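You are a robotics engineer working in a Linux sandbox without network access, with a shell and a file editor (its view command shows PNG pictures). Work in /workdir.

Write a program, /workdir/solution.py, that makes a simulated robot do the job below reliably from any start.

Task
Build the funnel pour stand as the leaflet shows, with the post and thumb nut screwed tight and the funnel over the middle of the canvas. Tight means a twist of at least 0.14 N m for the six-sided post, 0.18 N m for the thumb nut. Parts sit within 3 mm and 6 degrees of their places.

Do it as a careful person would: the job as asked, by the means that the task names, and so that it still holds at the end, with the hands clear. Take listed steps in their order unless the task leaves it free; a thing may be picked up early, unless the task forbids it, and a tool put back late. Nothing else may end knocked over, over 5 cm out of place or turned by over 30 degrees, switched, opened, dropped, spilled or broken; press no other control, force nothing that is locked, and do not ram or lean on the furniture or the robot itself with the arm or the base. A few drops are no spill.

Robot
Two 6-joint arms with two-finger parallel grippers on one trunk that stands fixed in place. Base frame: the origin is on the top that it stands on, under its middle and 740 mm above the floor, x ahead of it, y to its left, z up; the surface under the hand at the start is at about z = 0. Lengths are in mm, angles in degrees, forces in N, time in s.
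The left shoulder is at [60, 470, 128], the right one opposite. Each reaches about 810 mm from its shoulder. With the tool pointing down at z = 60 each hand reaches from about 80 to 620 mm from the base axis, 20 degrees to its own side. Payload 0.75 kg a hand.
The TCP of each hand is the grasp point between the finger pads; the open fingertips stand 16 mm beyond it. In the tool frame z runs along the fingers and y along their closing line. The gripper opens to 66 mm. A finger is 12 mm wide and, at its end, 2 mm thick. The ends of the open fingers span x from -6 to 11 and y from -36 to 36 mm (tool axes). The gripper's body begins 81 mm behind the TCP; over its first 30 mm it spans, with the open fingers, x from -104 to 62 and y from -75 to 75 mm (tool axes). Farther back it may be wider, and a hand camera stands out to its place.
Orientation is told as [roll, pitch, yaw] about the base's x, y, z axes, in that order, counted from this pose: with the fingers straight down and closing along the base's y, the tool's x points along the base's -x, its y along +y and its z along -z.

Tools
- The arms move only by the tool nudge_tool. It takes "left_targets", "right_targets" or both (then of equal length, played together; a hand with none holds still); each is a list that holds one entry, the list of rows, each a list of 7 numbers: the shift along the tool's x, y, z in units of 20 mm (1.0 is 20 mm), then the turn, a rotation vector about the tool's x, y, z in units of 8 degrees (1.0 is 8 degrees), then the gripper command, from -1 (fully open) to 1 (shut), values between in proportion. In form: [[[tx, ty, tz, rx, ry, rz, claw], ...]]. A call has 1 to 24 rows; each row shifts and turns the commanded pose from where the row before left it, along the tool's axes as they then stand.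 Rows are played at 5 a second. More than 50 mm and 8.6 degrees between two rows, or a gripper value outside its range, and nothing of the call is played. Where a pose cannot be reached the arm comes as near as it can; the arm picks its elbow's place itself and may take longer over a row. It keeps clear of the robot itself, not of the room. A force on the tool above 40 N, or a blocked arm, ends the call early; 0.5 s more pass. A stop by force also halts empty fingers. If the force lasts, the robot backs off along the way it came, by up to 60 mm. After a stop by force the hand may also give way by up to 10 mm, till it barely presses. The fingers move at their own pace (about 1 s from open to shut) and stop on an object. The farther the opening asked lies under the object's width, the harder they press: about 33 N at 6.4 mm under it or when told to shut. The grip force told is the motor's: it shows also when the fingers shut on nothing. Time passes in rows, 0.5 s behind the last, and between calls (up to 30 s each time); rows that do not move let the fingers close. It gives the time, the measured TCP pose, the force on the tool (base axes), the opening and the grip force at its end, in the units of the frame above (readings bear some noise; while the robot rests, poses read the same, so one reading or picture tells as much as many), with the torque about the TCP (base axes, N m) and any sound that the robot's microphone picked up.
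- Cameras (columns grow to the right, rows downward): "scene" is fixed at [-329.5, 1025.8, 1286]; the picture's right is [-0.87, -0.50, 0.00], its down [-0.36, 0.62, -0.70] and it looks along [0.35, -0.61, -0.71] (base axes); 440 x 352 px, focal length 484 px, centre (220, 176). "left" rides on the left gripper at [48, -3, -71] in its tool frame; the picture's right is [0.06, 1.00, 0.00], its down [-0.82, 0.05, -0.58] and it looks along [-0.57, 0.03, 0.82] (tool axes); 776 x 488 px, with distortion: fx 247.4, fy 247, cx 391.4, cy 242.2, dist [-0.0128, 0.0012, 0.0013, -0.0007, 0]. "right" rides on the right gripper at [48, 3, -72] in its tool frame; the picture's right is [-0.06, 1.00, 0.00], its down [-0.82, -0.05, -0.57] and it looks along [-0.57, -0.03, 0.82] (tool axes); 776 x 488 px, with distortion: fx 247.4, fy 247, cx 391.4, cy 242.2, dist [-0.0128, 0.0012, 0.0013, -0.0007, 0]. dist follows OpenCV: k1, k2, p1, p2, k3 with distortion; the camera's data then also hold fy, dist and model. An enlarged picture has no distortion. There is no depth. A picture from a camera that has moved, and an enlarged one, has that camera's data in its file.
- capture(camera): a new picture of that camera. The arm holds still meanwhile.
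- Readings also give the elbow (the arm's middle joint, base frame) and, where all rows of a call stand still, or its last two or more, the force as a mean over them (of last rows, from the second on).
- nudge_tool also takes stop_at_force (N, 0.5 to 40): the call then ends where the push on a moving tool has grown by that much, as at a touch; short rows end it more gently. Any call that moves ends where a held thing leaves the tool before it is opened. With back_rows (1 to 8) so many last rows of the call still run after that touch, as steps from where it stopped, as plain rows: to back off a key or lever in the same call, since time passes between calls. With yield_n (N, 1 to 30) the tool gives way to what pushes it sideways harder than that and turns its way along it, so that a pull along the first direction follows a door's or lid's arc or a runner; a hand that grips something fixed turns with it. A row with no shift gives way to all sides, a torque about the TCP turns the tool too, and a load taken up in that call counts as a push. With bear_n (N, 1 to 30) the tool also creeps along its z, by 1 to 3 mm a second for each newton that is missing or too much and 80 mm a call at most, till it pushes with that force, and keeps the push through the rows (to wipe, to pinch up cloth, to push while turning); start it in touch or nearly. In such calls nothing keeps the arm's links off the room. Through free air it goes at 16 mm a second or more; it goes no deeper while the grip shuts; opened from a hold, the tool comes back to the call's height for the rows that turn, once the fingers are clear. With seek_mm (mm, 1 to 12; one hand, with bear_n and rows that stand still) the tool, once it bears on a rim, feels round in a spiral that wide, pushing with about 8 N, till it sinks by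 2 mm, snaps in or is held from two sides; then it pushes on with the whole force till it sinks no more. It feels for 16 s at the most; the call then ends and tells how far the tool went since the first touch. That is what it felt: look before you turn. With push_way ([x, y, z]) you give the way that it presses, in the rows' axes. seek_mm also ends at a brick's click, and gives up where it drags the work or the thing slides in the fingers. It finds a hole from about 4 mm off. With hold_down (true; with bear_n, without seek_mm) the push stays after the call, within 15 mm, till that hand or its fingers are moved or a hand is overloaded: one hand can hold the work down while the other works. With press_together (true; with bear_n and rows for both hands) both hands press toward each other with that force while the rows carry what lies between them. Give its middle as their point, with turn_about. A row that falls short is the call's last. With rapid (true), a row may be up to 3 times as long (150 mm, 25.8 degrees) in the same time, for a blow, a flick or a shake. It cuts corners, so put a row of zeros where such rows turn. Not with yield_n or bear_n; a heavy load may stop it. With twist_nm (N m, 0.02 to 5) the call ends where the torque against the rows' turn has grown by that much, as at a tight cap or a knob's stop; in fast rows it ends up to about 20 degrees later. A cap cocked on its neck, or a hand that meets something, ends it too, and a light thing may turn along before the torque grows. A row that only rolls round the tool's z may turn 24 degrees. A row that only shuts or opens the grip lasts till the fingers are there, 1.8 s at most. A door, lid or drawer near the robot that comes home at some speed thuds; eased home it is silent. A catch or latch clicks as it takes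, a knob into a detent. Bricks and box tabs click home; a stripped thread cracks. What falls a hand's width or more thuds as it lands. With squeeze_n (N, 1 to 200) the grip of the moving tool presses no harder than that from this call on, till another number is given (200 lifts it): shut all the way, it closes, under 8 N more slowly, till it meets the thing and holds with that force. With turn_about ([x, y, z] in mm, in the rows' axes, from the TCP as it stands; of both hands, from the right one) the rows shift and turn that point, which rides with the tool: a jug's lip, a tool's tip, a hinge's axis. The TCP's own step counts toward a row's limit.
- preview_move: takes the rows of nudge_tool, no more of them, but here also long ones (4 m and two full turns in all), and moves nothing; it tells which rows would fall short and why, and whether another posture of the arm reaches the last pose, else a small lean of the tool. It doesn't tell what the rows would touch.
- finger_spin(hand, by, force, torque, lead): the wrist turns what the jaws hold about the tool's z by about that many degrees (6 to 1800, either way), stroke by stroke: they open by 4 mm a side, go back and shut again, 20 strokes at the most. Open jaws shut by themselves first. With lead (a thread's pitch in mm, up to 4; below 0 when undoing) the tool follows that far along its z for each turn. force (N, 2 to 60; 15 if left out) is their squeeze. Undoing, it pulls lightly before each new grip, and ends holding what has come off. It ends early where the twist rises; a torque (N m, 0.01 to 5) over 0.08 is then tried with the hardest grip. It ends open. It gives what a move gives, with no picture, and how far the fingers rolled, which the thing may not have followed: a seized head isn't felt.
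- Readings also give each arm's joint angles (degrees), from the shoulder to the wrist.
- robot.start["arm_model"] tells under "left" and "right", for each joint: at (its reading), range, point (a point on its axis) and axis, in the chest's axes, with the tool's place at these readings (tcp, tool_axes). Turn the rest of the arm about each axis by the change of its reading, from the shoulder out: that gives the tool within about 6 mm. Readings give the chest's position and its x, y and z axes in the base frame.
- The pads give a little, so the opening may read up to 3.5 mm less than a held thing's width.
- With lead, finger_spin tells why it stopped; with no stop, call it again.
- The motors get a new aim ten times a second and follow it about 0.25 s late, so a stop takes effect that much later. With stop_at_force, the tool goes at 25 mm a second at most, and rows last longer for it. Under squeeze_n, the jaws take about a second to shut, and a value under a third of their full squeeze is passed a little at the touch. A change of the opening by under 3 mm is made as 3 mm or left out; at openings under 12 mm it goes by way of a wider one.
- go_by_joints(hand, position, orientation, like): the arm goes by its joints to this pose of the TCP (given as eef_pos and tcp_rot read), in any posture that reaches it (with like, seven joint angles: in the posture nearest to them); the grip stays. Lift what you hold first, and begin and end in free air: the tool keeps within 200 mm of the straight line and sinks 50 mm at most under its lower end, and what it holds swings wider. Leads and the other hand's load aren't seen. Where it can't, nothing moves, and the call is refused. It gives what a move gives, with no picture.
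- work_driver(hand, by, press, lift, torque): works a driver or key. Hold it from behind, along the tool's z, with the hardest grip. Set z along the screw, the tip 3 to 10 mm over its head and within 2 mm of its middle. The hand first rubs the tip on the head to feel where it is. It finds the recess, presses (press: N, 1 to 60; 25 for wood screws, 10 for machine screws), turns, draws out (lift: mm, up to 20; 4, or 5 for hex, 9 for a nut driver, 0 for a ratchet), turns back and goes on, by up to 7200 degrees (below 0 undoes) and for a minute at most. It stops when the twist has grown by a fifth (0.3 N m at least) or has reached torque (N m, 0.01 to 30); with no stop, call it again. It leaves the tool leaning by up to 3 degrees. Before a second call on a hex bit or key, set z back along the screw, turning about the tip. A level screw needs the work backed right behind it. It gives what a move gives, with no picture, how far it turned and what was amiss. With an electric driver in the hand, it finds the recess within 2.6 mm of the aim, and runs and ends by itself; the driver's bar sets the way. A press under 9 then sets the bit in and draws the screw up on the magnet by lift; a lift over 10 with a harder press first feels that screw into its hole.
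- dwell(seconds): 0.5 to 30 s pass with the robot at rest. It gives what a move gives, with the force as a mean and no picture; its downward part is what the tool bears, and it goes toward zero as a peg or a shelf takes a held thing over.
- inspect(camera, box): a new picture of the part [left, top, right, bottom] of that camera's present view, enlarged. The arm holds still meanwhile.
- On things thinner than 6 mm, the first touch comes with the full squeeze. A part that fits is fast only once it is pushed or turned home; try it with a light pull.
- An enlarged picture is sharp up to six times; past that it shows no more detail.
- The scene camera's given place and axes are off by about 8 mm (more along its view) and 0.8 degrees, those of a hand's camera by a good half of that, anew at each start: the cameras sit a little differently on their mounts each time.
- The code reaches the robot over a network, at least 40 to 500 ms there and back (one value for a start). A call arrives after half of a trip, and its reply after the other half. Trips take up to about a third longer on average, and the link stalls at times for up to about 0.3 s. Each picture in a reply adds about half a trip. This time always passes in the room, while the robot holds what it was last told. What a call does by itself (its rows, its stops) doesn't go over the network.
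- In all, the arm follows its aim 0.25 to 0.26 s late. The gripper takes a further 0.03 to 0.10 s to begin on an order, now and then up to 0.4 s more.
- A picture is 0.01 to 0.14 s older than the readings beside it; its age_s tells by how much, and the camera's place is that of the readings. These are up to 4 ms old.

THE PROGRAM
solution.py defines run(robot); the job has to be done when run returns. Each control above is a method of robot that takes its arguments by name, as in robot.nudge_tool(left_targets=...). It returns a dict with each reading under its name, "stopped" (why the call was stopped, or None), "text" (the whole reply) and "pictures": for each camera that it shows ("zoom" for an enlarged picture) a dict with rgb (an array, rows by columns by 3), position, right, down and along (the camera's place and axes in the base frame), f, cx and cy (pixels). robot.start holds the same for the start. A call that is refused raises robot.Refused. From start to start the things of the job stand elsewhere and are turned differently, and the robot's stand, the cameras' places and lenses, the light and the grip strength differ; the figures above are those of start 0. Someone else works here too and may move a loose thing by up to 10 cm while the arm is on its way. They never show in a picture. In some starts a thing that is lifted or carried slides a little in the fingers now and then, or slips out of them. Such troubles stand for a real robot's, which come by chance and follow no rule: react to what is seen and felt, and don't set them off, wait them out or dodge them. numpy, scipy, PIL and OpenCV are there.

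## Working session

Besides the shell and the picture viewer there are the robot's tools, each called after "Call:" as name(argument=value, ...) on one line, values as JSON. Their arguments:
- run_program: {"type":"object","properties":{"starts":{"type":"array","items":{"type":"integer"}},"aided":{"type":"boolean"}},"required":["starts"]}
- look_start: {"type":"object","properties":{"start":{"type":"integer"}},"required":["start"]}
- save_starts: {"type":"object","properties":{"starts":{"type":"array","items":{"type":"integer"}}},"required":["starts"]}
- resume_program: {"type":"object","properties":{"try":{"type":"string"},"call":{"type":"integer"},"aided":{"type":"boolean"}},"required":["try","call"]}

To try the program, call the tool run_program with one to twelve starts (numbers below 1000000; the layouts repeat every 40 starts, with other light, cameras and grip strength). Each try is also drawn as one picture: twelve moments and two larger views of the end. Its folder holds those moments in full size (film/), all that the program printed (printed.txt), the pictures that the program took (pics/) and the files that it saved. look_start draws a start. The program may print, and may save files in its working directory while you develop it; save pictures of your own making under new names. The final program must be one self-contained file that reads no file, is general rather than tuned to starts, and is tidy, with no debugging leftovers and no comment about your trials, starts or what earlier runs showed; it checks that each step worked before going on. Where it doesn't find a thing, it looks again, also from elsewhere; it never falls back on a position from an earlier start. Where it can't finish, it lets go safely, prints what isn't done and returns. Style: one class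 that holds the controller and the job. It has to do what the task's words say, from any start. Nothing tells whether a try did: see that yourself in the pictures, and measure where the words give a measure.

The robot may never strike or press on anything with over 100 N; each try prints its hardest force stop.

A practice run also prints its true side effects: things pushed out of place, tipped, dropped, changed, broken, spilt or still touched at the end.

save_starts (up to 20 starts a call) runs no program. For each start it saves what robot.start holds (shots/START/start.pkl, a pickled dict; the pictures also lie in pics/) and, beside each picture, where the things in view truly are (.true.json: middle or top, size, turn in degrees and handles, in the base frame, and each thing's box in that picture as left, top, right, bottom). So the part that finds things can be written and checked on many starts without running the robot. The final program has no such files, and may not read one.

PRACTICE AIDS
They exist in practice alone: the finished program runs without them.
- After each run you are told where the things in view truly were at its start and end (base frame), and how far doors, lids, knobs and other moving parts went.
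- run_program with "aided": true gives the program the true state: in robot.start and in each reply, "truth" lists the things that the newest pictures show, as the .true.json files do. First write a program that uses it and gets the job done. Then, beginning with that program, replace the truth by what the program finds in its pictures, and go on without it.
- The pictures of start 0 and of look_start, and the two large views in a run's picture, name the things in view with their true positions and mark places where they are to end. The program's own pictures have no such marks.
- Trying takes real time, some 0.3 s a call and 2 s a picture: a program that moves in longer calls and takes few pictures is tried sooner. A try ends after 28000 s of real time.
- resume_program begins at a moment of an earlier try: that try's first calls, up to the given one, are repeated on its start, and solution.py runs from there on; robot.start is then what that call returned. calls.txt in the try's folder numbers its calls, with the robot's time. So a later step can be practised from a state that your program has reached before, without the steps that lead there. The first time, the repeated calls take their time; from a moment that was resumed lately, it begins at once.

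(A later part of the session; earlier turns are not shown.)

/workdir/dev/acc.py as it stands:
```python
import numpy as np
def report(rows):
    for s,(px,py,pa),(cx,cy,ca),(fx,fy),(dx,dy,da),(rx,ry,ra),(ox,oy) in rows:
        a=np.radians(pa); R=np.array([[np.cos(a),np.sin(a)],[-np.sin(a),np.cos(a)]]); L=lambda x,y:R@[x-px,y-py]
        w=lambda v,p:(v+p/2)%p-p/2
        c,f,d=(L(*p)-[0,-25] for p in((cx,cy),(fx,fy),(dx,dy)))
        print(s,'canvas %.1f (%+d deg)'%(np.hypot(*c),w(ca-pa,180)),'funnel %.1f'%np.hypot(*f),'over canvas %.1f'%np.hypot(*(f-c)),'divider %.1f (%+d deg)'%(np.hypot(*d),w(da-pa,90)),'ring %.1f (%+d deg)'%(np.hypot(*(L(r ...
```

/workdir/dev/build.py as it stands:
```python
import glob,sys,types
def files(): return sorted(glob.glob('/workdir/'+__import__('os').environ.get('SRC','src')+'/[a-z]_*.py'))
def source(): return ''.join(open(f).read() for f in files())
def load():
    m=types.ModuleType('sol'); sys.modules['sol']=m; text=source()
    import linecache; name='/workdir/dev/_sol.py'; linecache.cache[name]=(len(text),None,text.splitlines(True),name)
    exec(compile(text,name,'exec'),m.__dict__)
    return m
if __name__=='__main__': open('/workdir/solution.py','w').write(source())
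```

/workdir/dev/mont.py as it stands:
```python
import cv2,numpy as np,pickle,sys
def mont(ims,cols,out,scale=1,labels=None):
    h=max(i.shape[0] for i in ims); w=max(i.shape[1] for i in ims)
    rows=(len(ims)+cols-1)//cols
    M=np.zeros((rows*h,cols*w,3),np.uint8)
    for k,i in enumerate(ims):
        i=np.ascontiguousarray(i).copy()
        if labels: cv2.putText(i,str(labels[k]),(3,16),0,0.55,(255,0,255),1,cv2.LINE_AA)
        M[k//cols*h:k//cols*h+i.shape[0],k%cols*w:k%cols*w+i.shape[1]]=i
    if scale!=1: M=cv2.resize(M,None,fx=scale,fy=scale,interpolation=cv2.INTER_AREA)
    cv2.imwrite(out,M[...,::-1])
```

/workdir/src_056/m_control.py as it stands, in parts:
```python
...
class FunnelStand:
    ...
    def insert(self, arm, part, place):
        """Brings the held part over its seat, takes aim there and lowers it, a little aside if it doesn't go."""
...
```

Call:
run_program(starts=[361,367,370,374,378,379,383,384,388,390,392,398])

```text
start 361: the program ran to its end; ended at 1474 s after 874 calls; force stops 0; side effects: none; picture: runs/056_start361/film.png
truly, at the start (base frame, mm): drip pan middle [355.0, 10.0, 11.0], turned -90.0 degrees; canvas riser middle [411.0, 187.0, 21.0], turned 75.0 degrees; canvas riser middle [259.0, 136.0, 12.0], turned -10.0 degrees; canvas riser middle [320.0, 158.0, 19.0], turned 10.0 degrees; small canvas middle [325.0, 275.0, 49.0], turned -90.0 degrees; spacer sleeve middle [458.0, -123.0, 17.0], turned -40.0 degrees; ring arm middle [335.0, -300.0, 16.0], turned -90.0 degrees; pouring funnel middle [484.0, -233.0, 43.0], turned -1.0 degrees; funnel divider middle [379.0, -182.0, 28.0], turned 137.0 degrees; six-sided post middle [455.0, -335.0, 82.0], turned 90.0 degrees; thumb nut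 middle [242.0, -204.0, 14.0], turned 103.0 degrees; funnel board middle [365.0, -255.0, 31.0], turned -90.0 degrees; riser board middle [365.0, 275.0, 21.0], turned -90.0 degrees; funnel stand leaflet middle [648.0, 54.0, 133.0], turned -90.0 degrees; red painting t-shirt middle [306.0, -529.0, 35.0], its own corners (two of the hem, then the upper outer ends) [[246.0, -553.0, 1.0], [297.0, -506.0, 1.0], [412.0, -540.0, 1.0], [330.0, -568.0, 1.0]], the middle of its top edge [322.0, -550.0, 77.0], 17% lying open
truly, at the end (base frame, mm): drip pan middle [198.0, -18.0, 11.0], turned -98.0 degrees; canvas riser middle [129.0, -69.0, 23.0], turned 175.0 degrees; canvas riser middle [201.0, -78.0, 23.0], turned -162.0 degrees; small canvas middle [174.0, -15.0, 46.0], turned 83.0 degrees; spacer sleeve middle [277.0, -29.0, 101.0], turned 104.0 degrees; ring arm middle [217.0, -21.0, 136.0], turned -98.0 degrees; pouring funnel middle [174.0, -15.0, 121.0], turned -113.0 degrees; funnel divider middle [173.0, -15.0, 158.0], turned -98.0 degrees; six-sided post middle [277.0, -29.0, 84.0], turned -83.0 degrees; thumb nut middle [277.0, -29.0, 154.0], turned -27.0 degrees; riser board middle [365.0, 275.0, 21.0], turned -90.0 degrees; red painting t-shirt middle [306.0, -529.0, 35.0], its own corners (two of the hem, then the upper outer ends) [[246.0, -553.0, 1.0], [297.0, -506.0, 1.0], [412.0, -540.0, 1.0], [330.0, -568.0, 1.0]], the middle of its top edge [322.0, -550.0, 77.0], 17% lying open; funnel board middle [363.0, -256.0, 31.0], turned -91.0 degrees; yellow towel middle [335.0, 536.0, 22.0], its own corners [[279.0, 580.0, 1.0], [241.0, 496.0, 28.0], [267.0, 469.0, 1.0], [475.0, 474.0, 3.0]], 28% lying open
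The stand is built.

start 367: the program ran to its end; ended at 1756 s after 897 calls; force stops 0; side effects: none; picture: runs/056_start367/film.png
truly, at the start (base frame, mm): drip pan middle [336.0, -84.0, 11.0], turned -95.0 degrees; canvas riser middle [263.0, 83.0, 21.0], turned 102.0 degrees; canvas riser middle [381.0, 76.0, 21.0], turned -110.0 degrees; canvas riser middle [378.0, 293.0, 19.0], turned 14.0 degrees; canvas riser middle [359.0, 129.0, 21.0], turned 86.0 degrees; small canvas middle [275.0, 175.0, 49.0], turned -90.0 degrees; spacer sleeve middle [322.0, -299.0, 31.0], turned 153.0 degrees; ring arm middle [313.0, -421.0, 16.0], turned -153.0 degrees; pouring funnel middle [451.0, -319.0, 22.0], turned -154.0 degrees; funnel divider middle [248.0, -293.0, 28.0], turned -20.0 degrees; six-sided post middle [405.0, -435.0, 82.0], turned 90.0 degrees; thumb nut middle [142.0, -313.0, 8.0], turned 80.0 degrees; riser board middle [315.0, 175.0, 21.0], turned -90.0 degrees; funnel stand leaflet middle [585.0, -90.0, 133.0], turned -90.0 degrees; funnel board middle [315.0, -355.0, 31.0], turned -90.0 degrees; yellow towel middle [285.0, 436.0, 22.0], its own corners [[229.0, 480.0, 1.0], [191.0, 396.0, 28.0], [217.0, 369.0, 1.0], [425.0, 374.0, 3.0]], 28% lying open
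truly, at the end (base frame, mm): drip pan middle [187.0, -61.0, 11.0], turned -107.0 degrees; canvas riser middle [112.0, -101.0, 23.0], turned 120.0 degrees; canvas riser middle [181.0, -122.0, 23.0], turned -22.0 degrees; canvas riser middle [215.0, -7.0, 23.0], turned -167.0 degrees; canvas riser middle [146.0, 14.0, 23.0], turned -163.0 degrees; small canvas middle [163.0, -55.0, 46.0], turned 73.0 degrees; spacer sleeve middle [264.0, -84.0, 101.0], turned -120.0 degrees; ring arm middle [206.0, -67.0, 136.0], turned -107.0 degrees; pouring funnel middle [163.0, -53.0, 121.0], turned -167.0 degrees; funnel divider middle [163.0, -54.0, 158.0], turned -107.0 degrees; six-sided post middle [264.0, -84.0, 84.0], turned -30.0 degrees; thumb nut middle [264.0, -84.0, 154.0], turned -154.0 degrees; yellow towel middle [285.0, 436.0, 22.0], its own corners [[229.0, 480.0, 1.0], [191.0, 396.0, 28.0], [217.0, 369.0, 1.0], [425.0, 374.0, 3.0]], 28% lying open; funnel board middle [314.0, -355.0, 31.0], turned -90.0 degrees; riser board middle [315.0, 174.0, 21.0], turned -90.0 degrees; red painting t-shirt middle [256.0, -629.0, 35.0], its own corners (two of the hem, then the upper outer ends) [[196.0, -653.0, 1.0], [247.0, -606.0, 1.0], [362.0, -640.0, 1.0], [280.0, -668.0, 1.0]], the middle of its top edge [272.0, -650.0, 77.0], 17% lying open
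Setback: the riser has moved
The stand is built.

start 370: the program ran to its end; ended at 2024 s after 1058 calls; force stops 0; side effects: none; picture: runs/056_start370/film.png
truly, at the start (base frame, mm): drip pan middle [382.0, 69.0, 11.0], turned -92.0 degrees; canvas riser middle [363.0, 217.0, 21.0], turned 117.0 degrees; canvas riser middle [455.0, 354.0, 21.0], turned 90.0 degrees; canvas riser middle [397.0, 282.0, 21.0], turned -9.0 degrees; canvas riser middle [445.0, 273.0, 21.0], turned -142.0 degrees; small canvas middle [325.0, 325.0, 49.0], turned -90.0 degrees; spacer sleeve middle [431.0, -85.0, 9.0], turned -4.0 degrees; ring arm middle [331.0, -284.0, 16.0], turned -107.0 degrees; pouring funnel middle [485.0, -121.0, 43.0], turned 166.0 degrees; funnel divider middle [279.0, -113.0, 28.0], turned 61.0 degrees; six-sided post middle [432.0, -303.0, 82.0], turned 83.0 degrees; thumb nut middle [241.0, -183.0, 14.0], turned 128.0 degrees; funnel board middle [351.0, -213.0, 31.0], turned -97.0 degrees; riser board middle [365.0, 325.0, 21.0], turned -90.0 degrees; funnel stand leaflet middle [635.0, 60.0, 133.0], turned -90.0 degrees; red painting t-shirt middle [306.0, -479.0, 35.0], its own corners (two of the hem, then the upper outer ends) [[246.0, -503.0, 1.0], [297.0, -456.0, 1.0], [412.0, -490.0, 1.0], [330.0, -518.0, 1.0]], the middle of its top edge [322.0, -500.0, 77.0], 17% lying open
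truly, at the end (base frame, mm): drip pan middle [190.0, 32.0, 11.0], turned -87.0 degrees; canvas riser middle [127.0, 88.0, 23.0], turned -69.0 degrees; canvas riser middle [199.0, 92.0, 23.0], turned -111.0 degrees; canvas riser middle [132.0, -32.0, 23.0], turned 49.0 degrees; canvas riser middle [204.0, -28.0, 23.0], turned -117.0 degrees; small canvas middle [166.0, 30.0, 46.0], turned 93.0 degrees; spacer sleeve middle [270.0, 35.0, 101.0], turned 101.0 degrees; ring arm middle [210.0, 32.0, 136.0], turned -87.0 degrees; pouring funnel middle [166.0, 31.0, 121.0], turned 177.0 degrees; funnel divider middle [167.0, 31.0, 159.0], turned 2.0 degrees; six-sided post middle [270.0, 35.0, 84.0], turned -85.0 degrees; thumb nut middle [270.0, 35.0, 154.0], turned -180.0 degrees; red painting t-shirt middle [306.0, -479.0, 35.0], its own corners (two of the hem, then the upper outer ends) [[246.0, -503.0, 1.0], [297.0, -456.0, 1.0], [412.0, -490.0, 1.0], [330.0, -518.0, 1.0]], the middle of its top edge [322.0, -500.0, 77.0], 17% lying open; riser board middle [365.0, 325.0, 21.0], turned -90.0 degrees; funnel board middle [351.0, -213.0, 31.0], turned -97.0 degrees; yellow towel middle [335.0, 586.0, 22.0], its own corners [[279.0, 630.0, 1.0], [241.0, 546.0, 28.0], [267.0, 519.0, 1.0], [475.0, 524.0, 3.0]], 28% lying open
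Setback: the riser is held askew
Setback: a pose is out of reach
Setback: the riser has moved
The stand is built.

start 374: the program ran to its end; ended at 1555 s after 911 calls; force stops 0; side effects: none; picture: runs/056_start374/film.png
truly, at the start (base frame, mm): drip pan middle [349.0, 12.0, 11.0], turned -90.0 degrees; canvas riser middle [398.0, 230.0, 21.0], turned -35.0 degrees; canvas riser middle [451.0, 332.0, 21.0], turned 7.0 degrees; canvas riser middle [272.0, 189.0, 21.0], turned 15.0 degrees; canvas riser middle [379.0, 156.0, 19.0], turned 41.0 degrees; small canvas middle [329.0, 277.0, 49.0], turned -93.0 degrees; spacer sleeve middle [454.0, -261.0, 31.0], turned -101.0 degrees; ring arm middle [380.0, -334.0, 16.0], turned -1.0 degrees; pouring funnel middle [471.0, -129.0, 23.0], turned 43.0 degrees; funnel divider middle [329.0, -189.0, 28.0], turned -106.0 degrees; six-sided post middle [455.0, -335.0, 82.0], turned 90.0 degrees; thumb nut middle [188.0, -192.0, 8.0], turned -171.0 degrees; riser board middle [369.0, 275.0, 21.0], turned -93.0 degrees; funnel board middle [365.0, -255.0, 31.0], turned -90.0 degrees; funnel stand leaflet middle [640.0, 0.0, 133.0], turned -92.0 degrees; red painting t-shirt middle [306.0, -529.0, 35.0], its own corners (two of the hem, then the upper outer ends) [[247.0, -553.0, 1.0], [297.0, -506.0, 1.0], [412.0, -539.0, 1.0], [331.0, -568.0, 1.0]], the middle of its top edge [322.0, -550.0, 77.0], 17% lying open
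truly, at the end (base frame, mm): drip pan middle [194.0, -16.0, 11.0], turned -94.0 degrees; canvas riser middle [138.0, 48.0, 23.0], turned 71.0 degrees; canvas riser middle [210.0, 43.0, 23.0], turned -70.0 degrees; canvas riser middle [129.0, -72.0, 23.0], turned -124.0 degrees; canvas riser middle [200.0, -77.0, 23.0], turned 55.0 degrees; small canvas middle [170.0, -13.0, 46.0], turned 86.0 degrees; spacer sleeve middle [274.0, -22.0, 101.0], turned 44.0 degrees; ring arm middle [214.0, -18.0, 136.0], turned -94.0 degrees; pouring funnel middle [170.0, -14.0, 121.0], turned 57.0 degrees; funnel divider middle [170.0, -14.0, 159.0], turned -5.0 degrees; six-sided post middle [274.0, -22.0, 84.0], turned -154.0 degrees; thumb nut middle [274.0, -22.0, 154.0], turned -19.0 degrees; riser board middle [369.0, 275.0, 21.0], turned -93.0 degrees; red painting t-shirt middle [306.0, -529.0, 35.0], its own corners (two of the hem, then the upper outer ends) [[247.0, -553.0, 1.0], [297.0, -506.0, 1.0], [412.0, -539.0, 1.0], [331.0, -568.0, 1.0]], the middle of its top edge [322.0, -550.0, 77.0], 17% lying open; funnel board middle [364.0, -255.0, 31.0], turned -90.0 degrees; yellow towel middle [335.0, 536.0, 22.0], its own corners [[279.0, 581.0, 1.0], [241.0, 496.0, 28.0], [267.0, 469.0, 1.0], [474.0, 474.0, 3.0]], 28% lying open
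The stand is built.

start 378: the program ran to its end; ended at 1728 s after 894 calls; force stops 0; side effects: none; picture: runs/056_start378/film.png
truly, at the start (base frame, mm): drip pan middle [230.0, 9.0, 11.0], turned 13.0 degrees; canvas riser middle [405.0, 362.0, 21.0], turned 90.0 degrees; canvas riser middle [206.0, 189.0, 21.0], turned -36.0 degrees; canvas riser middle [379.0, 262.0, 21.0], turned 55.0 degrees; canvas riser middle [396.0, 193.0, 21.0], turned 63.0 degrees; small canvas middle [275.0, 275.0, 49.0], turned -90.0 degrees; spacer sleeve middle [466.0, -284.0, 25.0], turned 35.0 degrees; ring arm middle [275.0, -322.0, 16.0], turned -54.0 degrees; pouring funnel middle [386.0, -110.0, 20.0], turned 33.0 degrees; funnel divider middle [305.0, -195.0, 28.0], turned 110.0 degrees; six-sided post middle [405.0, -335.0, 82.0], turned 90.0 degrees; thumb nut middle [184.0, -217.0, 11.0], turned -115.0 degrees; funnel board middle [315.0, -255.0, 31.0], turned -90.0 degrees; riser board middle [315.0, 275.0, 21.0], turned -90.0 degrees; funnel stand leaflet middle [591.0, 7.0, 133.0], turned -88.0 degrees; red painting t-shirt middle [256.0, -529.0, 35.0], its own corners (two of the hem, then the upper outer ends) [[196.0, -553.0, 1.0], [247.0, -506.0, 1.0], [362.0, -540.0, 1.0], [280.0, -568.0, 1.0]], the middle of its top edge [272.0, -550.0, 77.0], 17% lying open
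truly, at the end (base frame, mm): drip pan middle [203.0, -26.0, 11.0], turned 16.0 degrees; canvas riser middle [142.0, -33.0, 23.0], turned 105.0 degrees; canvas riser middle [277.0, -67.0, 23.0], turned -139.0 degrees; canvas riser middle [163.0, -101.0, 23.0], turned -114.0 degrees; small canvas middle [209.0, -48.0, 46.0], turned 16.0 degrees; spacer sleeve middle [181.0, 51.0, 101.0], turned -35.0 degrees; ring arm middle [197.0, -7.0, 136.0], turned 16.0 degrees; pouring funnel middle [209.0, -50.0, 121.0], turned -150.0 degrees; funnel divider middle [209.0, -50.0, 158.0], turned 16.0 degrees; six-sided post middle [180.0, 51.0, 84.0], turned -14.0 degrees; thumb nut middle [180.0, 51.0, 154.0], turned 57.0 degrees; riser board middle [316.0, 273.0, 21.0], turned -90.0 degrees; red painting t-shirt middle [256.0, -529.0, 35.0], its own corners (two of the hem, then the upper outer ends) [[196.0, -553.0, 1.0], [247.0, -506.0, 1.0], [362.0, -540.0, 1.0], [280.0, -568.0, 1.0]], the middle of its top edge [272.0, -550.0, 77.0], 17% lying open; funnel board middle [313.0, -257.0, 31.0], turned -91.0 degrees; yellow towel middle [285.0, 536.0, 22.0], its own corners [[229.0, 580.0, 1.0], [191.0, 496.0, 28.0], [217.0, 469.0, 1.0], [425.0, 474.0, 3.0]], 28% lying open
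The stand is built.

start 379: the program ran to its end; ended at 1778 s after 901 calls; force stops 0; side effects: none; picture: runs/056_start379/film.png
truly, at the start (base frame, mm): drip pan middle [374.0, 46.0, 11.0], turned -178.0 degrees; canvas riser middle [462.0, 418.0, 21.0], turned 90.0 degrees; canvas riser middle [411.0, 231.0, 21.0], turned 179.0 degrees; canvas riser middle [463.0, 302.0, 21.0], turned 90.0 degrees; canvas riser middle [463.0, 244.0, 21.0], turned 90.0 degrees; small canvas middle [333.0, 330.0, 49.0], turned -90.0 degrees; spacer sleeve middle [416.0, -304.0, 31.0], turned -55.0 degrees; ring arm middle [335.0, -250.0, 16.0], turned -90.0 degrees; pouring funnel middle [440.0, -145.0, 49.0], turned 90.0 degrees; funnel divider middle [289.0, -159.0, 28.0], turned 29.0 degrees; six-sided post middle [455.0, -285.0, 82.0], turned 90.0 degrees; thumb nut middle [200.0, -219.0, 8.0], turned -9.0 degrees; funnel board middle [365.0, -205.0, 31.0], turned -90.0 degrees; riser board middle [373.0, 330.0, 21.0], turned -90.0 degrees; red painting t-shirt middle [306.0, -479.0, 35.0], its own corners (two of the hem, then the upper outer ends) [[246.0, -503.0, 1.0], [297.0, -456.0, 1.0], [412.0, -490.0, 1.0], [330.0, -518.0, 1.0]], the middle of its top edge [322.0, -500.0, 77.0], 17% lying open; funnel stand leaflet middle [637.0, 79.0, 133.0], turned -88.0 degrees
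truly, at the end (base frame, mm): drip pan middle [204.0, 18.0, 11.0], turned -170.0 degrees; canvas riser middle [266.0, 17.0, 23.0], turned 25.0 degrees; canvas riser middle [135.0, 68.0, 23.0], turned 155.0 degrees; canvas riser middle [147.0, -3.0, 23.0], turned 13.0 degrees; small canvas middle [200.0, 42.0, 46.0], turned 10.0 degrees; spacer sleeve middle [218.0, -61.0, 101.0], turned 135.0 degrees; ring arm middle [209.0, -1.0, 136.0], turned -171.0 degrees; pouring funnel middle [201.0, 43.0, 121.0], turned 121.0 degrees; funnel divider middle [201.0, 43.0, 159.0], turned 10.0 degrees; six-sided post middle [218.0, -61.0, 84.0], turned 40.0 degrees; thumb nut middle [218.0, -61.0, 154.0], turned 10.0 degrees; red painting t-shirt middle [306.0, -479.0, 35.0], its own corners (two of the hem, then the upper outer ends) [[246.0, -503.0, 1.0], [297.0, -456.0, 1.0], [412.0, -490.0, 1.0], [330.0, -518.0, 1.0]], the middle of its top edge [322.0, -500.0, 77.0], 17% lying open; riser board middle [373.0, 330.0, 21.0], turned -90.0 degrees; funnel board middle [364.0, -205.0, 31.0], turned -90.0 degrees; yellow towel middle [335.0, 586.0, 22.0], its own corners [[279.0, 630.0, 1.0], [241.0, 546.0, 28.0], [267.0, 519.0, 1.0], [475.0, 524.0, 3.0]], 28% lying open
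The stand is built.

start 383: the program ran to its end; ended at 1948 s after 1058 calls; force stops 0; side effects: none; picture: runs/056_start383/film.png
truly, at the start (base frame, mm): drip pan middle [349.0, 61.0, 11.0], turned -90.0 degrees; canvas riser middle [433.0, 421.0, 21.0], turned -124.0 degrees; canvas riser middle [463.0, 366.0, 21.0], turned 59.0 degrees; canvas riser middle [361.0, 216.0, 21.0], turned 65.0 degrees; small canvas middle [325.0, 325.0, 49.0], turned -90.0 degrees; spacer sleeve middle [385.0, -72.0, 17.0], turned 8.0 degrees; ring arm middle [335.0, -250.0, 16.0], turned -90.0 degrees; pouring funnel middle [492.0, -109.0, 22.0], turned -20.0 degrees; funnel divider middle [335.0, -150.0, 28.0], turned -65.0 degrees; six-sided post middle [455.0, -285.0, 82.0], turned 90.0 degrees; thumb nut middle [192.0, -244.0, 8.0], turned 61.0 degrees; funnel board middle [365.0, -205.0, 31.0], turned -90.0 degrees; riser board middle [365.0, 325.0, 21.0], turned -90.0 degrees; funnel stand leaflet middle [631.0, 15.0, 133.0], turned -93.0 degrees; red painting t-shirt middle [306.0, -479.0, 35.0], its own corners (two of the hem, then the upper outer ends) [[246.0, -503.0, 1.0], [297.0, -456.0, 1.0], [412.0, -490.0, 1.0], [330.0, -518.0, 1.0]], the middle of its top edge [322.0, -500.0, 77.0], 17% lying open
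truly, at the end (base frame, mm): drip pan middle [188.0, 27.0, 11.0], turned -85.0 degrees; canvas riser middle [204.0, -31.0, 23.0], turned -162.0 degrees; canvas riser middle [133.0, -38.0, 23.0], turned -107.0 degrees; canvas riser middle [123.0, 82.0, 23.0], turned -118.0 degrees; small canvas middle [165.0, 25.0, 46.0], turned 95.0 degrees; spacer sleeve middle [268.0, 34.0, 101.0], turned -123.0 degrees; ring arm middle [208.0, 28.0, 136.0], turned -85.0 degrees; pouring funnel middle [164.0, 25.0, 121.0], turned 50.0 degrees; funnel divider middle [164.0, 26.0, 159.0], turned -176.0 degrees; six-sided post middle [268.0, 34.0, 84.0], turned 95.0 degrees; thumb nut middle [268.0, 34.0, 154.0], turned 152.0 degrees; red painting t-shirt middle [306.0, -479.0, 35.0], its own corners (two of the hem, then the upper outer ends) [[246.0, -503.0, 1.0], [297.0, -456.0, 1.0], [412.0, -490.0, 1.0], [330.0, -518.0, 1.0]], the middle of its top edge [322.0, -500.0, 77.0], 17% lying open; riser board middle [365.0, 325.0, 21.0], turned -90.0 degrees; funnel board middle [363.0, -206.0, 31.0], turned -91.0 degrees; yellow towel middle [335.0, 586.0, 22.0], its own corners [[279.0, 630.0, 1.0], [241.0, 546.0, 28.0], [267.0, 519.0, 1.0], [475.0, 524.0, 3.0]], 28% lying open
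The stand is built.

start 384: the program ran to its end; ended at 1739 s after 1016 calls; force stops 0; side effects: none; picture: runs/056_start384/film.png
truly, at the start (base frame, mm): drip pan middle [241.0, 55.0, 11.0], turned -106.0 degrees; canvas riser middle [446.0, 461.0, 12.0], turned -164.0 degrees; canvas riser middle [405.0, 295.0, 21.0], turned -20.0 degrees; canvas riser middle [460.0, 252.0, 21.0], turned 57.0 degrees; canvas riser middle [357.0, 232.0, 21.0], turned -46.0 degrees; small canvas middle [325.0, 325.0, 49.0], turned -90.0 degrees; spacer sleeve middle [515.0, -107.0, 14.0], turned -64.0 degrees; ring arm middle [335.0, -250.0, 16.0], turned -90.0 degrees; pouring funnel middle [498.0, -203.0, 37.0], turned -48.0 degrees; funnel divider middle [355.0, -145.0, 28.0], turned 110.0 degrees; six-sided post middle [455.0, -285.0, 82.0], turned 90.0 degrees; thumb nut middle [275.0, -130.0, 14.0], turned 90.0 degrees; funnel board middle [365.0, -205.0, 31.0], turned -90.0 degrees; riser board middle [365.0, 325.0, 21.0], turned -90.0 degrees; funnel stand leaflet middle [635.0, 60.0, 133.0], turned -90.0 degrees; red painting t-shirt middle [306.0, -479.0, 35.0], its own corners (two of the hem, then the upper outer ends) [[246.0, -503.0, 1.0], [297.0, -456.0, 1.0], [412.0, -490.0, 1.0], [330.0, -518.0, 1.0]], the middle of its top edge [322.0, -500.0, 77.0], 17% lying open
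truly, at the end (base frame, mm): drip pan middle [191.0, 26.0, 11.0], turned -90.0 degrees; canvas riser middle [202.0, -33.0, 23.0], turned 140.0 degrees; canvas riser middle [131.0, -34.0, 23.0], turned 115.0 degrees; small canvas middle [166.0, 27.0, 46.0], turned 90.0 degrees; spacer sleeve middle [272.0, 26.0, 101.0], turned 21.0 degrees; ring arm middle [211.0, 26.0, 136.0], turned -90.0 degrees; pouring funnel middle [167.0, 25.0, 121.0], turned 46.0 degrees; funnel divider middle [168.0, 26.0, 158.0], turned -1.0 degrees; six-sided post middle [271.0, 26.0, 84.0], turned -151.0 degrees; thumb nut middle [271.0, 26.0, 154.0], turned 104.0 degrees; red painting t-shirt middle [306.0, -479.0, 35.0], its own corners (two of the hem, then the upper outer ends) [[246.0, -503.0, 1.0], [297.0, -456.0, 1.0], [412.0, -490.0, 1.0], [330.0, -518.0, 1.0]], the middle of its top edge [322.0, -500.0, 77.0], 17% lying open; riser board middle [365.0, 325.0, 21.0], turned -90.0 degrees; funnel board middle [363.0, -206.0, 31.0], turned -90.0 degrees; yellow towel middle [335.0, 586.0, 22.0], its own corners [[279.0, 630.0, 1.0], [241.0, 546.0, 28.0], [267.0, 519.0, 1.0], [475.0, 524.0, 3.0]], 28% lying open
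The stand is built.

start 388: the program ran to its end; ended at 1925 s after 1001 calls; force stops 0; side effects: none; picture: runs/056_start388/film.png
truly, at the start (base frame, mm): drip pan middle [385.0, -95.0, 11.0], turned 91.0 degrees; canvas riser middle [323.0, 93.0, 21.0], turned -168.0 degrees; canvas riser middle [457.0, 227.0, 21.0], turned 95.0 degrees; canvas riser middle [462.0, 102.0, 21.0], turned 82.0 degrees; canvas riser middle [399.0, 74.0, 19.0], turned -150.0 degrees; small canvas middle [330.0, 187.0, 49.0], turned -85.0 degrees; spacer sleeve middle [460.0, -353.0, 31.0], turned -1.0 degrees; ring arm middle [335.0, -400.0, 16.0], turned -90.0 degrees; pouring funnel middle [380.0, -281.0, 43.0], turned 153.0 degrees; funnel divider middle [273.0, -256.0, 28.0], turned 58.0 degrees; six-sided post middle [455.0, -435.0, 82.0], turned 90.0 degrees; thumb nut middle [257.0, -339.0, 14.0], turned -1.0 degrees; riser board middle [370.0, 191.0, 21.0], turned -85.0 degrees; funnel board middle [365.0, -355.0, 31.0], turned -90.0 degrees; funnel stand leaflet middle [643.0, -69.0, 133.0], turned -88.0 degrees; red painting t-shirt middle [306.0, -629.0, 35.0], its own corners (two of the hem, then the upper outer ends) [[246.0, -653.0, 1.0], [297.0, -606.0, 1.0], [412.0, -640.0, 1.0], [330.0, -668.0, 1.0]], the middle of its top edge [322.0, -650.0, 77.0], 17% lying open
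truly, at the end (base frame, mm): drip pan middle [262.0, -52.0, 11.0], turned 95.0 degrees; canvas riser middle [318.0, 12.0, 23.0], turned 26.0 degrees; canvas riser middle [256.0, -113.0, 23.0], turned 19.0 degrees; canvas riser middle [246.0, 6.0, 23.0], turned -69.0 degrees; canvas riser middle [328.0, -107.0, 23.0], turned 61.0 degrees; small canvas middle [287.0, -51.0, 46.0], turned 94.0 degrees; spacer sleeve middle [182.0, -59.0, 101.0], turned -29.0 degrees; ring arm middle [242.0, -54.0, 136.0], turned 95.0 degrees; pouring funnel middle [287.0, -50.0, 121.0], turned -133.0 degrees; funnel divider middle [288.0, -50.0, 159.0], turned -176.0 degrees; six-sided post middle [182.0, -59.0, 84.0], turned -26.0 degrees; thumb nut middle [182.0, -59.0, 154.0], turned -18.0 degrees; yellow towel middle [335.0, 436.0, 22.0], its own corners [[279.0, 480.0, 1.0], [241.0, 396.0, 28.0], [267.0, 369.0, 1.0], [475.0, 374.0, 3.0]], 28% lying open; funnel board middle [364.0, -355.0, 31.0], turned -90.0 degrees; riser board middle [370.0, 191.0, 21.0], turned -85.0 degrees; red painting t-shirt middle [306.0, -629.0, 35.0], its own corners (two of the hem, then the upper outer ends) [[246.0, -653.0, 1.0], [297.0, -606.0, 1.0], [412.0, -640.0, 1.0], [330.0, -668.0, 1.0]], the middle of its top edge [322.0, -650.0, 77.0], 17% lying open
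Setback: the left hand lost its hold
The stand is built.

start 390: the program ran to its end; ended at 1529 s after 914 calls; force stops 0; side effects: none; picture: runs/056_start390/film.png
truly, at the start (base frame, mm): drip pan middle [352.0, 69.0, 11.0], turned -89.0 degrees; canvas riser middle [430.0, 355.0, 21.0], turned -51.0 degrees; canvas riser middle [453.0, 297.0, 21.0], turned 114.0 degrees; canvas riser middle [333.0, 227.0, 21.0], turned -167.0 degrees; canvas riser middle [265.0, 221.0, 21.0], turned 155.0 degrees; small canvas middle [325.0, 325.0, 49.0], turned -90.0 degrees; spacer sleeve middle [488.0, -217.0, 31.0], turned -66.0 degrees; ring arm middle [335.0, -250.0, 16.0], turned -90.0 degrees; pouring funnel middle [440.0, -145.0, 49.0], turned 90.0 degrees; funnel divider middle [341.0, -143.0, 28.0], turned 147.0 degrees; six-sided post middle [455.0, -285.0, 82.0], turned 90.0 degrees; thumb nut middle [256.0, -140.0, 14.0], turned -148.0 degrees; funnel board middle [365.0, -205.0, 31.0], turned -90.0 degrees; riser board middle [365.0, 325.0, 21.0], turned -90.0 degrees; funnel stand leaflet middle [643.0, 27.0, 133.0], turned -88.0 degrees; red painting t-shirt middle [306.0, -479.0, 35.0], its own corners (two of the hem, then the upper outer ends) [[246.0, -503.0, 1.0], [297.0, -456.0, 1.0], [412.0, -490.0, 1.0], [330.0, -518.0, 1.0]], the middle of its top edge [322.0, -500.0, 77.0], 17% lying open
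truly, at the end (base frame, mm): drip pan middle [189.0, 29.0, 11.0], turned -87.0 degrees; canvas riser middle [204.0, -29.0, 23.0], turned -23.0 degrees; canvas riser middle [132.0, -34.0, 23.0], turned -2.0 degrees; small canvas middle [165.0, 28.0, 46.0], turned 93.0 degrees; spacer sleeve middle [270.0, 34.0, 101.0], turned -49.0 degrees; ring arm middle [209.0, 29.0, 136.0], turned -86.0 degrees; pouring funnel middle [166.0, 27.0, 121.0], turned 89.0 degrees; funnel divider middle [166.0, 28.0, 158.0], turned -177.0 degrees; six-sided post middle [269.0, 34.0, 84.0], turned -147.0 degrees; thumb nut middle [269.0, 34.0, 154.0], turned 170.0 degrees; red painting t-shirt middle [306.0, -479.0, 35.0], its own corners (two of the hem, then the upper outer ends) [[246.0, -503.0, 1.0], [297.0, -456.0, 1.0], [412.0, -490.0, 1.0], [330.0, -518.0, 1.0]], the middle of its top edge [322.0, -500.0, 77.0], 17% lying open; riser board middle [365.0, 325.0, 21.0], turned -90.0 degrees; funnel board middle [364.0, -206.0, 31.0], turned -90.0 degrees; yellow towel middle [335.0, 586.0, 22.0], its own corners [[279.0, 630.0, 1.0], [241.0, 546.0, 28.0], [267.0, 519.0, 1.0], [475.0, 524.0, 3.0]], 28% lying open
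The stand is built.

start 392: the program ran to its end; ended at 1730 s after 925 calls; force stops 0; side effects: none; picture: runs/056_start392/film.png
truly, at the start (base frame, mm): drip pan middle [296.0, -38.0, 11.0], turned 171.0 degrees; canvas riser middle [206.0, 138.0, 21.0], turned 105.0 degrees; canvas riser middle [381.0, 267.0, 21.0], turned -125.0 degrees; canvas riser middle [347.0, 141.0, 21.0], turned 75.0 degrees; canvas riser middle [405.0, 138.0, 21.0], turned 90.0 degrees; small canvas middle [275.0, 225.0, 49.0], turned -90.0 degrees; spacer sleeve middle [210.0, -203.0, 31.0], turned -78.0 degrees; ring arm middle [285.0, -350.0, 16.0], turned -90.0 degrees; pouring funnel middle [390.0, -245.0, 49.0], turned 90.0 degrees; funnel divider middle [247.0, -261.0, 28.0], turned -150.0 degrees; six-sided post middle [405.0, -385.0, 82.0], turned 90.0 degrees; thumb nut middle [153.0, -313.0, 8.0], turned -108.0 degrees; funnel stand leaflet middle [584.0, -25.0, 133.0], turned -89.0 degrees; riser board middle [315.0, 225.0, 21.0], turned -90.0 degrees; funnel board middle [315.0, -305.0, 31.0], turned -90.0 degrees; red painting t-shirt middle [256.0, -579.0, 35.0], its own corners (two of the hem, then the upper outer ends) [[196.0, -603.0, 1.0], [247.0, -556.0, 1.0], [362.0, -590.0, 1.0], [280.0, -618.0, 1.0]], the middle of its top edge [272.0, -600.0, 77.0], 17% lying open
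truly, at the end (base frame, mm): drip pan middle [258.0, -10.0, 11.0], turned 177.0 degrees; canvas riser middle [316.0, -23.0, 23.0], turned -2.0 degrees; canvas riser middle [198.0, -18.0, 23.0], turned -65.0 degrees; small canvas middle [259.0, 16.0, 46.0], turned 177.0 degrees; spacer sleeve middle [253.0, -90.0, 101.0], turned 128.0 degrees; ring arm middle [256.0, -29.0, 136.0], turned 177.0 degrees; pouring funnel middle [259.0, 16.0, 121.0], turned -154.0 degrees; funnel divider middle [259.0, 15.0, 158.0], turned -93.0 degrees; six-sided post middle [253.0, -89.0, 84.0], turned -153.0 degrees; thumb nut middle [253.0, -89.0, 154.0], turned -7.0 degrees; funnel board middle [314.0, -305.0, 31.0], turned -90.0 degrees; yellow towel middle [285.0, 486.0, 22.0], its own corners [[229.0, 530.0, 1.0], [191.0, 446.0, 28.0], [217.0, 419.0, 1.0], [425.0, 424.0, 3.0]], 28% lying open; riser board middle [315.0, 224.0, 21.0], turned -90.0 degrees; red painting t-shirt middle [256.0, -579.0, 35.0], its own corners (two of the hem, then the upper outer ends) [[196.0, -603.0, 1.0], [247.0, -556.0, 1.0], [362.0, -590.0, 1.0], [280.0, -618.0, 1.0]], the middle of its top edge [272.0, -600.0, 77.0], 17% lying open
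The stand is built.

start 398: the program ran to its end; ended at 1952 s after 1102 calls; force stops 0; side effects: none; picture: runs/056_start398/film.png
truly, at the start (base frame, mm): drip pan middle [267.0, 4.0, 11.0], turned 90.0 degrees; canvas riser middle [408.0, 414.0, 12.0], turned -156.0 degrees; canvas riser middle [399.0, 283.0, 21.0], turned 130.0 degrees; canvas riser middle [380.0, 215.0, 21.0], turned -35.0 degrees; canvas riser middle [271.0, 178.0, 21.0], turned -68.0 degrees; small canvas middle [293.0, 280.0, 49.0], turned -90.0 degrees; spacer sleeve middle [472.0, -257.0, 9.0], turned -90.0 degrees; ring arm middle [275.0, -330.0, 16.0], turned -172.0 degrees; pouring funnel middle [437.0, -156.0, 43.0], turned 89.0 degrees; funnel divider middle [297.0, -176.0, 28.0], turned -10.0 degrees; six-sided post middle [405.0, -335.0, 82.0], turned 90.0 degrees; thumb nut middle [145.0, -222.0, 8.0], turned -137.0 degrees; riser board middle [333.0, 279.0, 21.0], turned -90.0 degrees; funnel board middle [315.0, -255.0, 31.0], turned -90.0 degrees; funnel stand leaflet middle [584.0, -38.0, 133.0], turned -90.0 degrees; red painting t-shirt middle [256.0, -529.0, 35.0], its own corners (two of the hem, then the upper outer ends) [[197.0, -553.0, 1.0], [247.0, -506.0, 1.0], [362.0, -539.0, 1.0], [281.0, -568.0, 1.0]], the middle of its top edge [272.0, -550.0, 77.0], 17% lying open
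truly, at the end (base frame, mm): drip pan middle [275.0, 13.0, 11.0], turned 99.0 degrees; canvas riser middle [254.0, 71.0, 23.0], turned 0.0 degrees; canvas riser middle [273.0, -47.0, 23.0], turned -174.0 degrees; canvas riser middle [344.0, -37.0, 23.0], turned 89.0 degrees; canvas riser middle [326.0, 82.0, 23.0], turned -29.0 degrees; small canvas middle [300.0, 17.0, 46.0], turned 98.0 degrees; spacer sleeve middle [195.0, 1.0, 101.0], turned 75.0 degrees; ring arm middle [255.0, 11.0, 136.0], turned 99.0 degrees; pouring funnel middle [299.0, 19.0, 121.0], turned -37.0 degrees; funnel divider middle [299.0, 19.0, 158.0], turned -82.0 degrees; six-sided post middle [196.0, 1.0, 84.0], turned 54.0 degrees; thumb nut middle [196.0, 1.0, 154.0], turned -159.0 degrees; riser board middle [333.0, 279.0, 21.0], turned -90.0 degrees; red painting t-shirt middle [256.0, -529.0, 35.0], its own corners (two of the hem, then the upper outer ends) [[197.0, -553.0, 1.0], [247.0, -506.0, 1.0], [362.0, -539.0, 1.0], [281.0, -568.0, 1.0]], the middle of its top edge [272.0, -550.0, 77.0], 17% lying open; funnel board middle [313.0, -255.0, 31.0], turned -91.0 degrees; yellow towel middle [285.0, 536.0, 22.0], its own corners [[229.0, 581.0, 1.0], [191.0, 496.0, 28.0], [217.0, 469.0, 1.0], [424.0, 474.0, 3.0]], 28% lying open
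Setback: the nut can't be grasped
Setback: the nut can't be grasped
Setback: the nut has moved
Setback: the nut has moved
Setback: the nut has moved
The stand is built.
```

```bash
cd /workdir; python - <<'E'
import sys; sys.path.insert(0,'dev')
from acc import report
report([
(361,(198,-18,-98),(174,-15,83),(174,-15),(173,-15,-98),(217,-21,-98),(277,-29)),
(367,(187,-61,-107),(163,-55,73),(163,-53),(163,-54,-107),(206,-67,-107),(264,-84)),
(370,(190,32,-87),(166,30,93),(166,31),(167,31,2),(210,32,-87),(270,35)),
(374,(194,-16,-94),(170,-13,86),(170,-14),(170,-14,-5),(214,-18,-94),(274,-22)),
(378,(203,-26,16),(209,-48,16),(209,-50),(209,-50,16),(197,-7,16),(180,51)),
(379,(204,18,-170),(200,42,10),(201,43),(201,43,10),(209,-1,-171),(218,-61)),
(383,(188,27,-85),(165,25,95),(164,25),(164,26,-176),(208,28,-85),(268,34)),
(384,(191,26,-90),(166,27,90),(167,25),(168,26,-1),(211,26,-90),(271,26)),
(388,(262,-52,95),(287,-51,94),(287,-50),(288,-50,-176),(242,-54,95),(182,-59)),
(390,(189,29,-87),(165,28,93),(166,27),(166,28,-177),(209,29,-86),(269,34)),
(392,(258,-10,177),(259,16,177),(259,16),(259,15,-93),(256,-29,177),(253,-89)),
(398,(275,13,99),(300,17,98),(299,19),(299,19,-82),(255,11,99),(196,1)),
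])
E
cat runs/056_start398/printed.txt; ls runs/056_start398; ls runs/056_start398/film
```

```text
361 canvas 0.9 (+1 deg) funnel 0.9 over canvas 0.0 divider 0.5 (+0 deg) ring 0.8 (+0 deg) post 0.3 div local [ 0.5 -0.2] canvas local [0.4 0.8]
367 canvas 1.3 (+0 deg) funnel 0.7 over canvas 2.0 divider 0.3 (+0 deg) ring 0.2 (+0 deg) post 0.6 div local [0.3 0. ] canvas local [1.3 0.3]
370 canvas 1.2 (+0 deg) funnel 1.0 over canvas 1.0 divider 2.0 (-1 deg) ring 1.0 (+0 deg) post 1.2 div local [-0.2  2. ] canvas local [0.7 0.9]
374 canvas 1.6 (+0 deg) funnel 1.0 over canvas 1.0 divider 1.0 (-1 deg) ring 0.6 (+0 deg) post 0.5 div local [-0.3  0.9] canvas local [-1.3  0.8]
378 canvas 2.2 (+0 deg) funnel 0.9 over canvas 2.0 divider 0.9 (+0 deg) ring 0.5 (+0 deg) post 1.0 div local [-0.8  0.3] canvas local [-0.3  2.2]
379 canvas 0.7 (+0 deg) funnel 1.4 over canvas 1.4 divider 1.4 (+0 deg) ring 1.7 (-1 deg) post 0.2 div local [-1.4 -0.1] canvas local [-0.2  0.7]
383 canvas 1.9 (+0 deg) funnel 0.9 over canvas 1.0 divider 1.5 (-1 deg) ring 0.7 (+0 deg) post 0.3 div local [-1.1  1. ] canvas local [-0.   1.9]
384 canvas 1.0 (+0 deg) funnel 1.4 over canvas 2.2 divider 2.0 (-1 deg) ring 0.0 (+0 deg) post 0.0 div local [-0.  2.] canvas local [-1.  0.]
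388 canvas 1.2 (-1 deg) funnel 0.2 over canvas 1.0 divider 1.1 (-1 deg) ring 0.3 (+0 deg) post 0.3 div local [-0.3 -1.1] canvas local [-1.2  0. ]
390 canvas 1.0 (+0 deg) funnel 2.1 over canvas 1.4 divider 2.0 (+0 deg) ring 1.0 (+1 deg) post 0.8 div local [-0.2  2. ] canvas local [-0.3  1. ]
392 canvas 1.1 (+0 deg) funnel 1.1 over canvas 0.0 divider 0.3 (+0 deg) ring 1.4 (+0 deg) post 1.2 div local [ 0.3 -0. ] canvas local [ 0.4 -1. ]
398 canvas 0.3 (-1 deg) funnel 2.2 over canvas 2.2 divider 2.2 (-1 deg) ring 1.2 (+0 deg) post 0.5 div local [2.2 0.4] canvas local [ 0.  -0.3]
Setback: the nut can't be grasped
Setback: the nut can't be grasped
Setback: the nut has moved
Setback: the nut has moved
Setback: the nut has moved
The stand is built.
calls.txt
film
film.png
pics
printed.txt
solution.py
00_0s.png
01_38s.png
02_115s.png
03_170s.png
04_311s.png
05_437s.png
06_683s.png
07_934s.png
08_1180s.png
09_1385s.png
10_1714s.png
11_1952s.png
```

View /workdir/runs/056_start398/film.png

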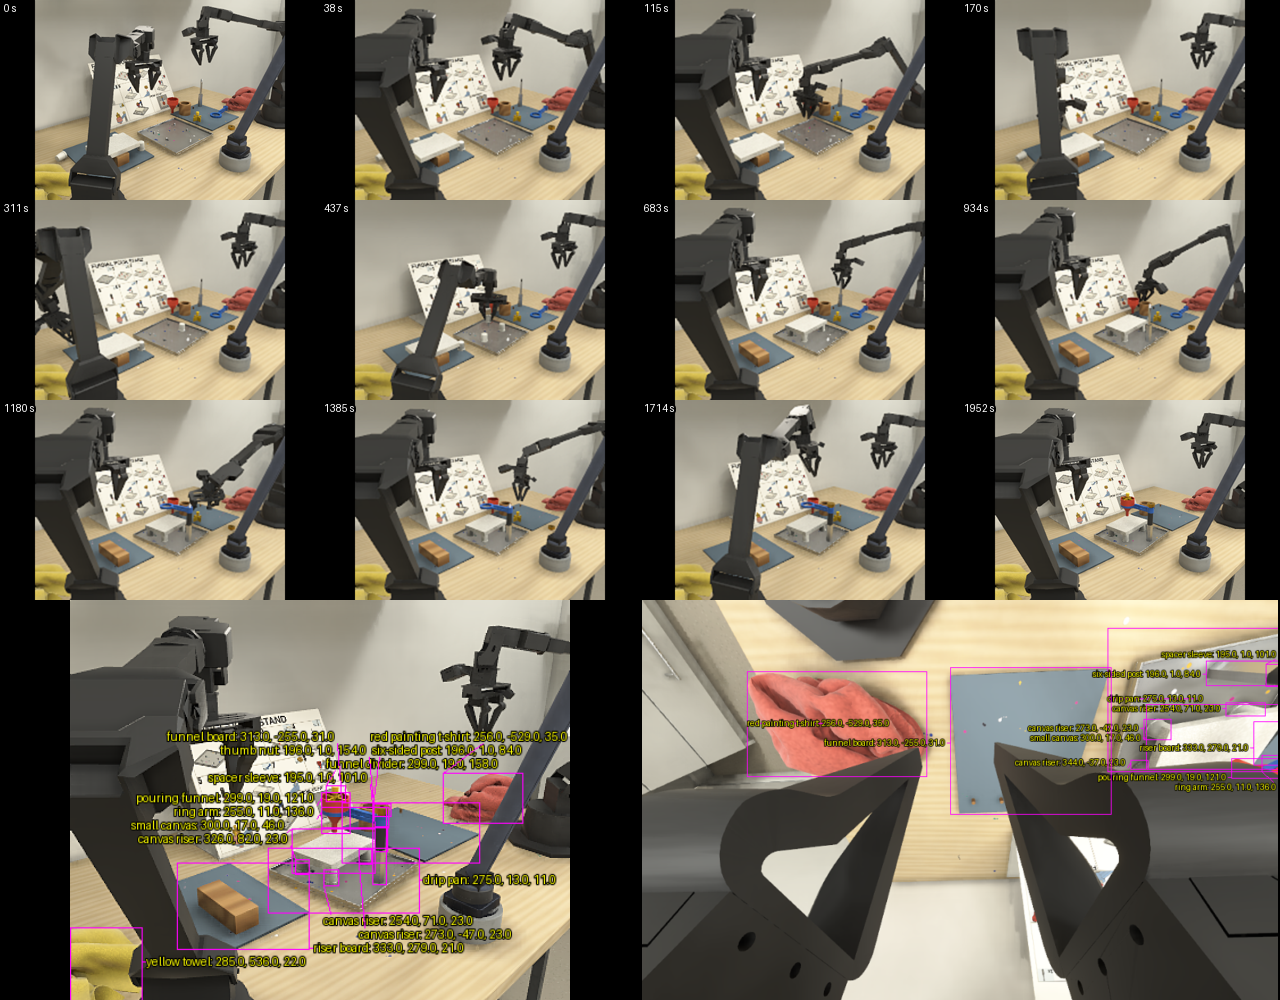

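```bash
cd /workdir; head -5 runs/056_start398/calls.txt | cut -c1-300; wc -l runs/056_start398/calls.txt; cat dev/R.py | head -80; cat dev/replay.py
```

```text
1 3.0 s nudge_tool
2 4.5 s nudge_tool
3 5.6 s dwell
4 5.6 s capture
5 7.3 s nudge_tool
1102 runs/056_start398/calls.txt
"""from R import *; J,(a,k)=state('028_start3',200,'track_pan') -> job state and arguments at that snapshot; sol.* holds the program"""
import os,sys,types,linecache,build
os.environ.setdefault('OUT','/dev/stdout'); os.environ['OMP_NUM_THREADS']=os.environ['OPENBLAS_NUM_THREADS']='1'
text=build.source()+open('/workdir/dev/tail.py').read(); sol=types.ModuleType('sol'); sys.modules['sol']=sol
linecache.cache['/workdir/dev/_sol.py']=(len(text),None,text.splitlines(True),'/workdir/dev/_sol.py'); exec(compile(text,'/workdir/dev/_sol.py','exec'),sol.__dict__)
globals().update({k:v for k,v in sol.__dict__.items() if not k.startswith('__')})
from mont import mont
sol.log=lambda *a:print('  ',*a)
def states(run,label,lo=0,hi=99999):
    for n,l,d in snaps(run):
        if l==label and lo<=n<=hi:
            J,a=unsnap(run,d); J.n=n; vars(J).setdefault("balks",[]); sol._J.job=J; sol._J.depth=0; yield J,a
def state(run,n,label): return next(states(run,label,n))
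def draw(v,things,blockers=(),gamma=1,W=500):
    s=min(W/v.rgb.shape[1],W/v.rgb.shape[0]); im=cv2.resize((255*(np.asarray(v.rgb)/255.)**gamma).astype(np.uint8),None,fx=s,fy=s,interpolation=cv2.INTER_AREA if s<1 else cv2.INTER_CUBIC)
    for t in things:
        for u in (outline(v,t,blockers,5/s).pixels+.5)*s-.5: cv2.circle(im,tuple(np.round(u*16).astype(int).tolist()),12,(0,255,0),-1,cv2.LINE_AA,4)
    return im
def show(ims,cols=3,labels=None): mont(ims,cols,'/workdir/pics/a.png',labels=labels)
def truths(run):
    """call -> {name: [(centre, yaw, tilt)]}, the newest known"""
    out={}; cur={}
    for n,nm,kw,r in read_calls(run):
        new={}
        for t in [t for t in r.get('truth',[]) if 'yaw' in t]: new.setdefault(t['name'],[]).append((np.array(t['centre']),t['yaw'],t['tilt']))
        cur={**cur,**new}; out[n]=cur
    return out
def true_local(T,name):
    c,yaw,_=T['drip pan'][0]; p,y,_=T[name][0]
    return apply(turn(Z,-yaw),p-c)[:2]-MIDDLE[:2], wrap(y-yaw,90)
"""replay.py RUN: plays the pure source against a run's recorded replies, and compares its commands"""
import os,sys,pickle,glob
os.environ['OMP_NUM_THREADS']=os.environ['OPENBLAS_NUM_THREADS']='1'
import build,numpy as np,cv2
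sol=build.load(); run=sys.argv[1]
def calls():
    f=open('/workdir/runs/%s/calls.pkl'%run,'rb')
    try:
        while 1: yield pickle.load(f)
    except EOFError: pass
class Fake:
    class Refused(Exception): pass
    def __init__(s):
        s.c=calls(); s.start=next(s.c)[3]; s.worst=0
        for v in s.start['pictures'].values(): v['rgb']=np.zeros((488,776,3),np.uint8)
    def __getattr__(s,name):
        def call(**kw):
            n,nm,k,r=next(s.c)
            if nm!=name or set(k)!=set(kw): print('differs at',n,nm,name); sys.exit()
            for key in kw:
                if key.endswith('targets') or key=='box':
                    a,b=np.array(kw[key]),np.array(k[key])
                    if a.shape!=b.shape: print('rows differ at',n); sys.exit()
                    d=abs(a-b).max()
                    if d>max(s.worst,1e-3): s.worst=d; print(n,key,'%.4f'%d)
            if nm in('capture','inspect'):
                for v in r['pictures'].values(): v['rgb']=cv2.imread('/workdir/runs/%s/p/%d.png'%(run,n))
            return r
        return call
sol.run(Fake())
```

```bash
cd /workdir; grep -n "def \|^class " src/m_control.py | head -150
```

```text
26:class Setback(Exception):
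30:def check(good, trouble):
36:class FunnelStand:
37:    def __init__(self, robot):
46:    def things(self, *but):
51:    def blockers(self, *but):
55:    def scene(self, *but):
58:    def named(self, name):
61:    def arm_for(self, point):
64:    def over(self, base):
69:    def carry(self, base, pose):
77:    def note(self, reply):
86:    def send(self, arm, moves, **options):
101:    def follow(self, arm, path, touching=False):
125:    def glide(self, arm, goal, stride=12, touching=False):
133:    def settle(self, arm, goal, within=0.8):
140:    def sweep(self, arm, corners):
150:    def travel(self, arm, goal):
158:    def park(self, arm):
163:    def set_gap(self, arm, gap, squeeze=200):
168:    def back_off(self, arm, by=45):
172:    def release(self, arm, gap):
179:    def roll(self, arm, degrees, **options):
186:    def look(self, arm, thing=None, below=0):
200:    def look_round(self, point, distance, count, thing=None):
211:    def scan(self, arm):
228:    def survey(self):
260:    def detect(self, part, views, point, radius, least=0.42, poses=()):
282:    def search(self, part):
292:    def study(self, part):
310:    def gauge(self, *parts):
326:    def track_pan(self, views):
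334:    def track_base(self, part, views):
348:    def study_pan(self):
364:    def confirm(self, arm, part):
374:    def measure_grip(self, arm, views):
398:    def take_hold(self, arm, part, width, squeeze=200):
404:    def lift(self, arm, least=22):
411:    def pick(self, arm, part, grasp):
422:    def seat_of(self, part):
427:    def entry_of(self, part):
431:    def feel_down(self, arm, goal, level):
442:    def lower(self, arm, goal, mouth):
444:        def height():
466:    def insert(self, arm, part, place):
468:        def seated(by):
471:        def astray():
492:    def set_down(self, arm, rest, place):
500:    def take_stance(self, plan, within):
508:    def shove(self, plan, pinch, dip=0):
537:    def free_hands(self):
551:    def recover(self):
571:    def place_pan(self, slack=8):
584:    def on_seat(self, part):
591:    def install(self, part):
613:    def install_riser(self, pin):
615:        def room(riser):
623:    def move_canvas(self, canvas):
642:        def stances():
660:    def install_canvas(self, slack=0.8):
672:    def on_risers(self, canvas):
677:    def centre_canvas(self, canvas, slack):
703:    def snug(self, arm):
711:    def tighten(self, part):
720:        def stance(facing):
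747:    def screw_on(self, part):
753:    def ring_offset(self):
761:    def turn_ring(self, aim, slack):
784:    def install_ring(self):
789:    def mend_ring(self):
801:    def shift_divider(self, divider, way):
809:    def look_over(self):
823:    def withdraw(self):
828:    def persist(self, step, mend):
842:    def build(self):
861:def run(robot):
```

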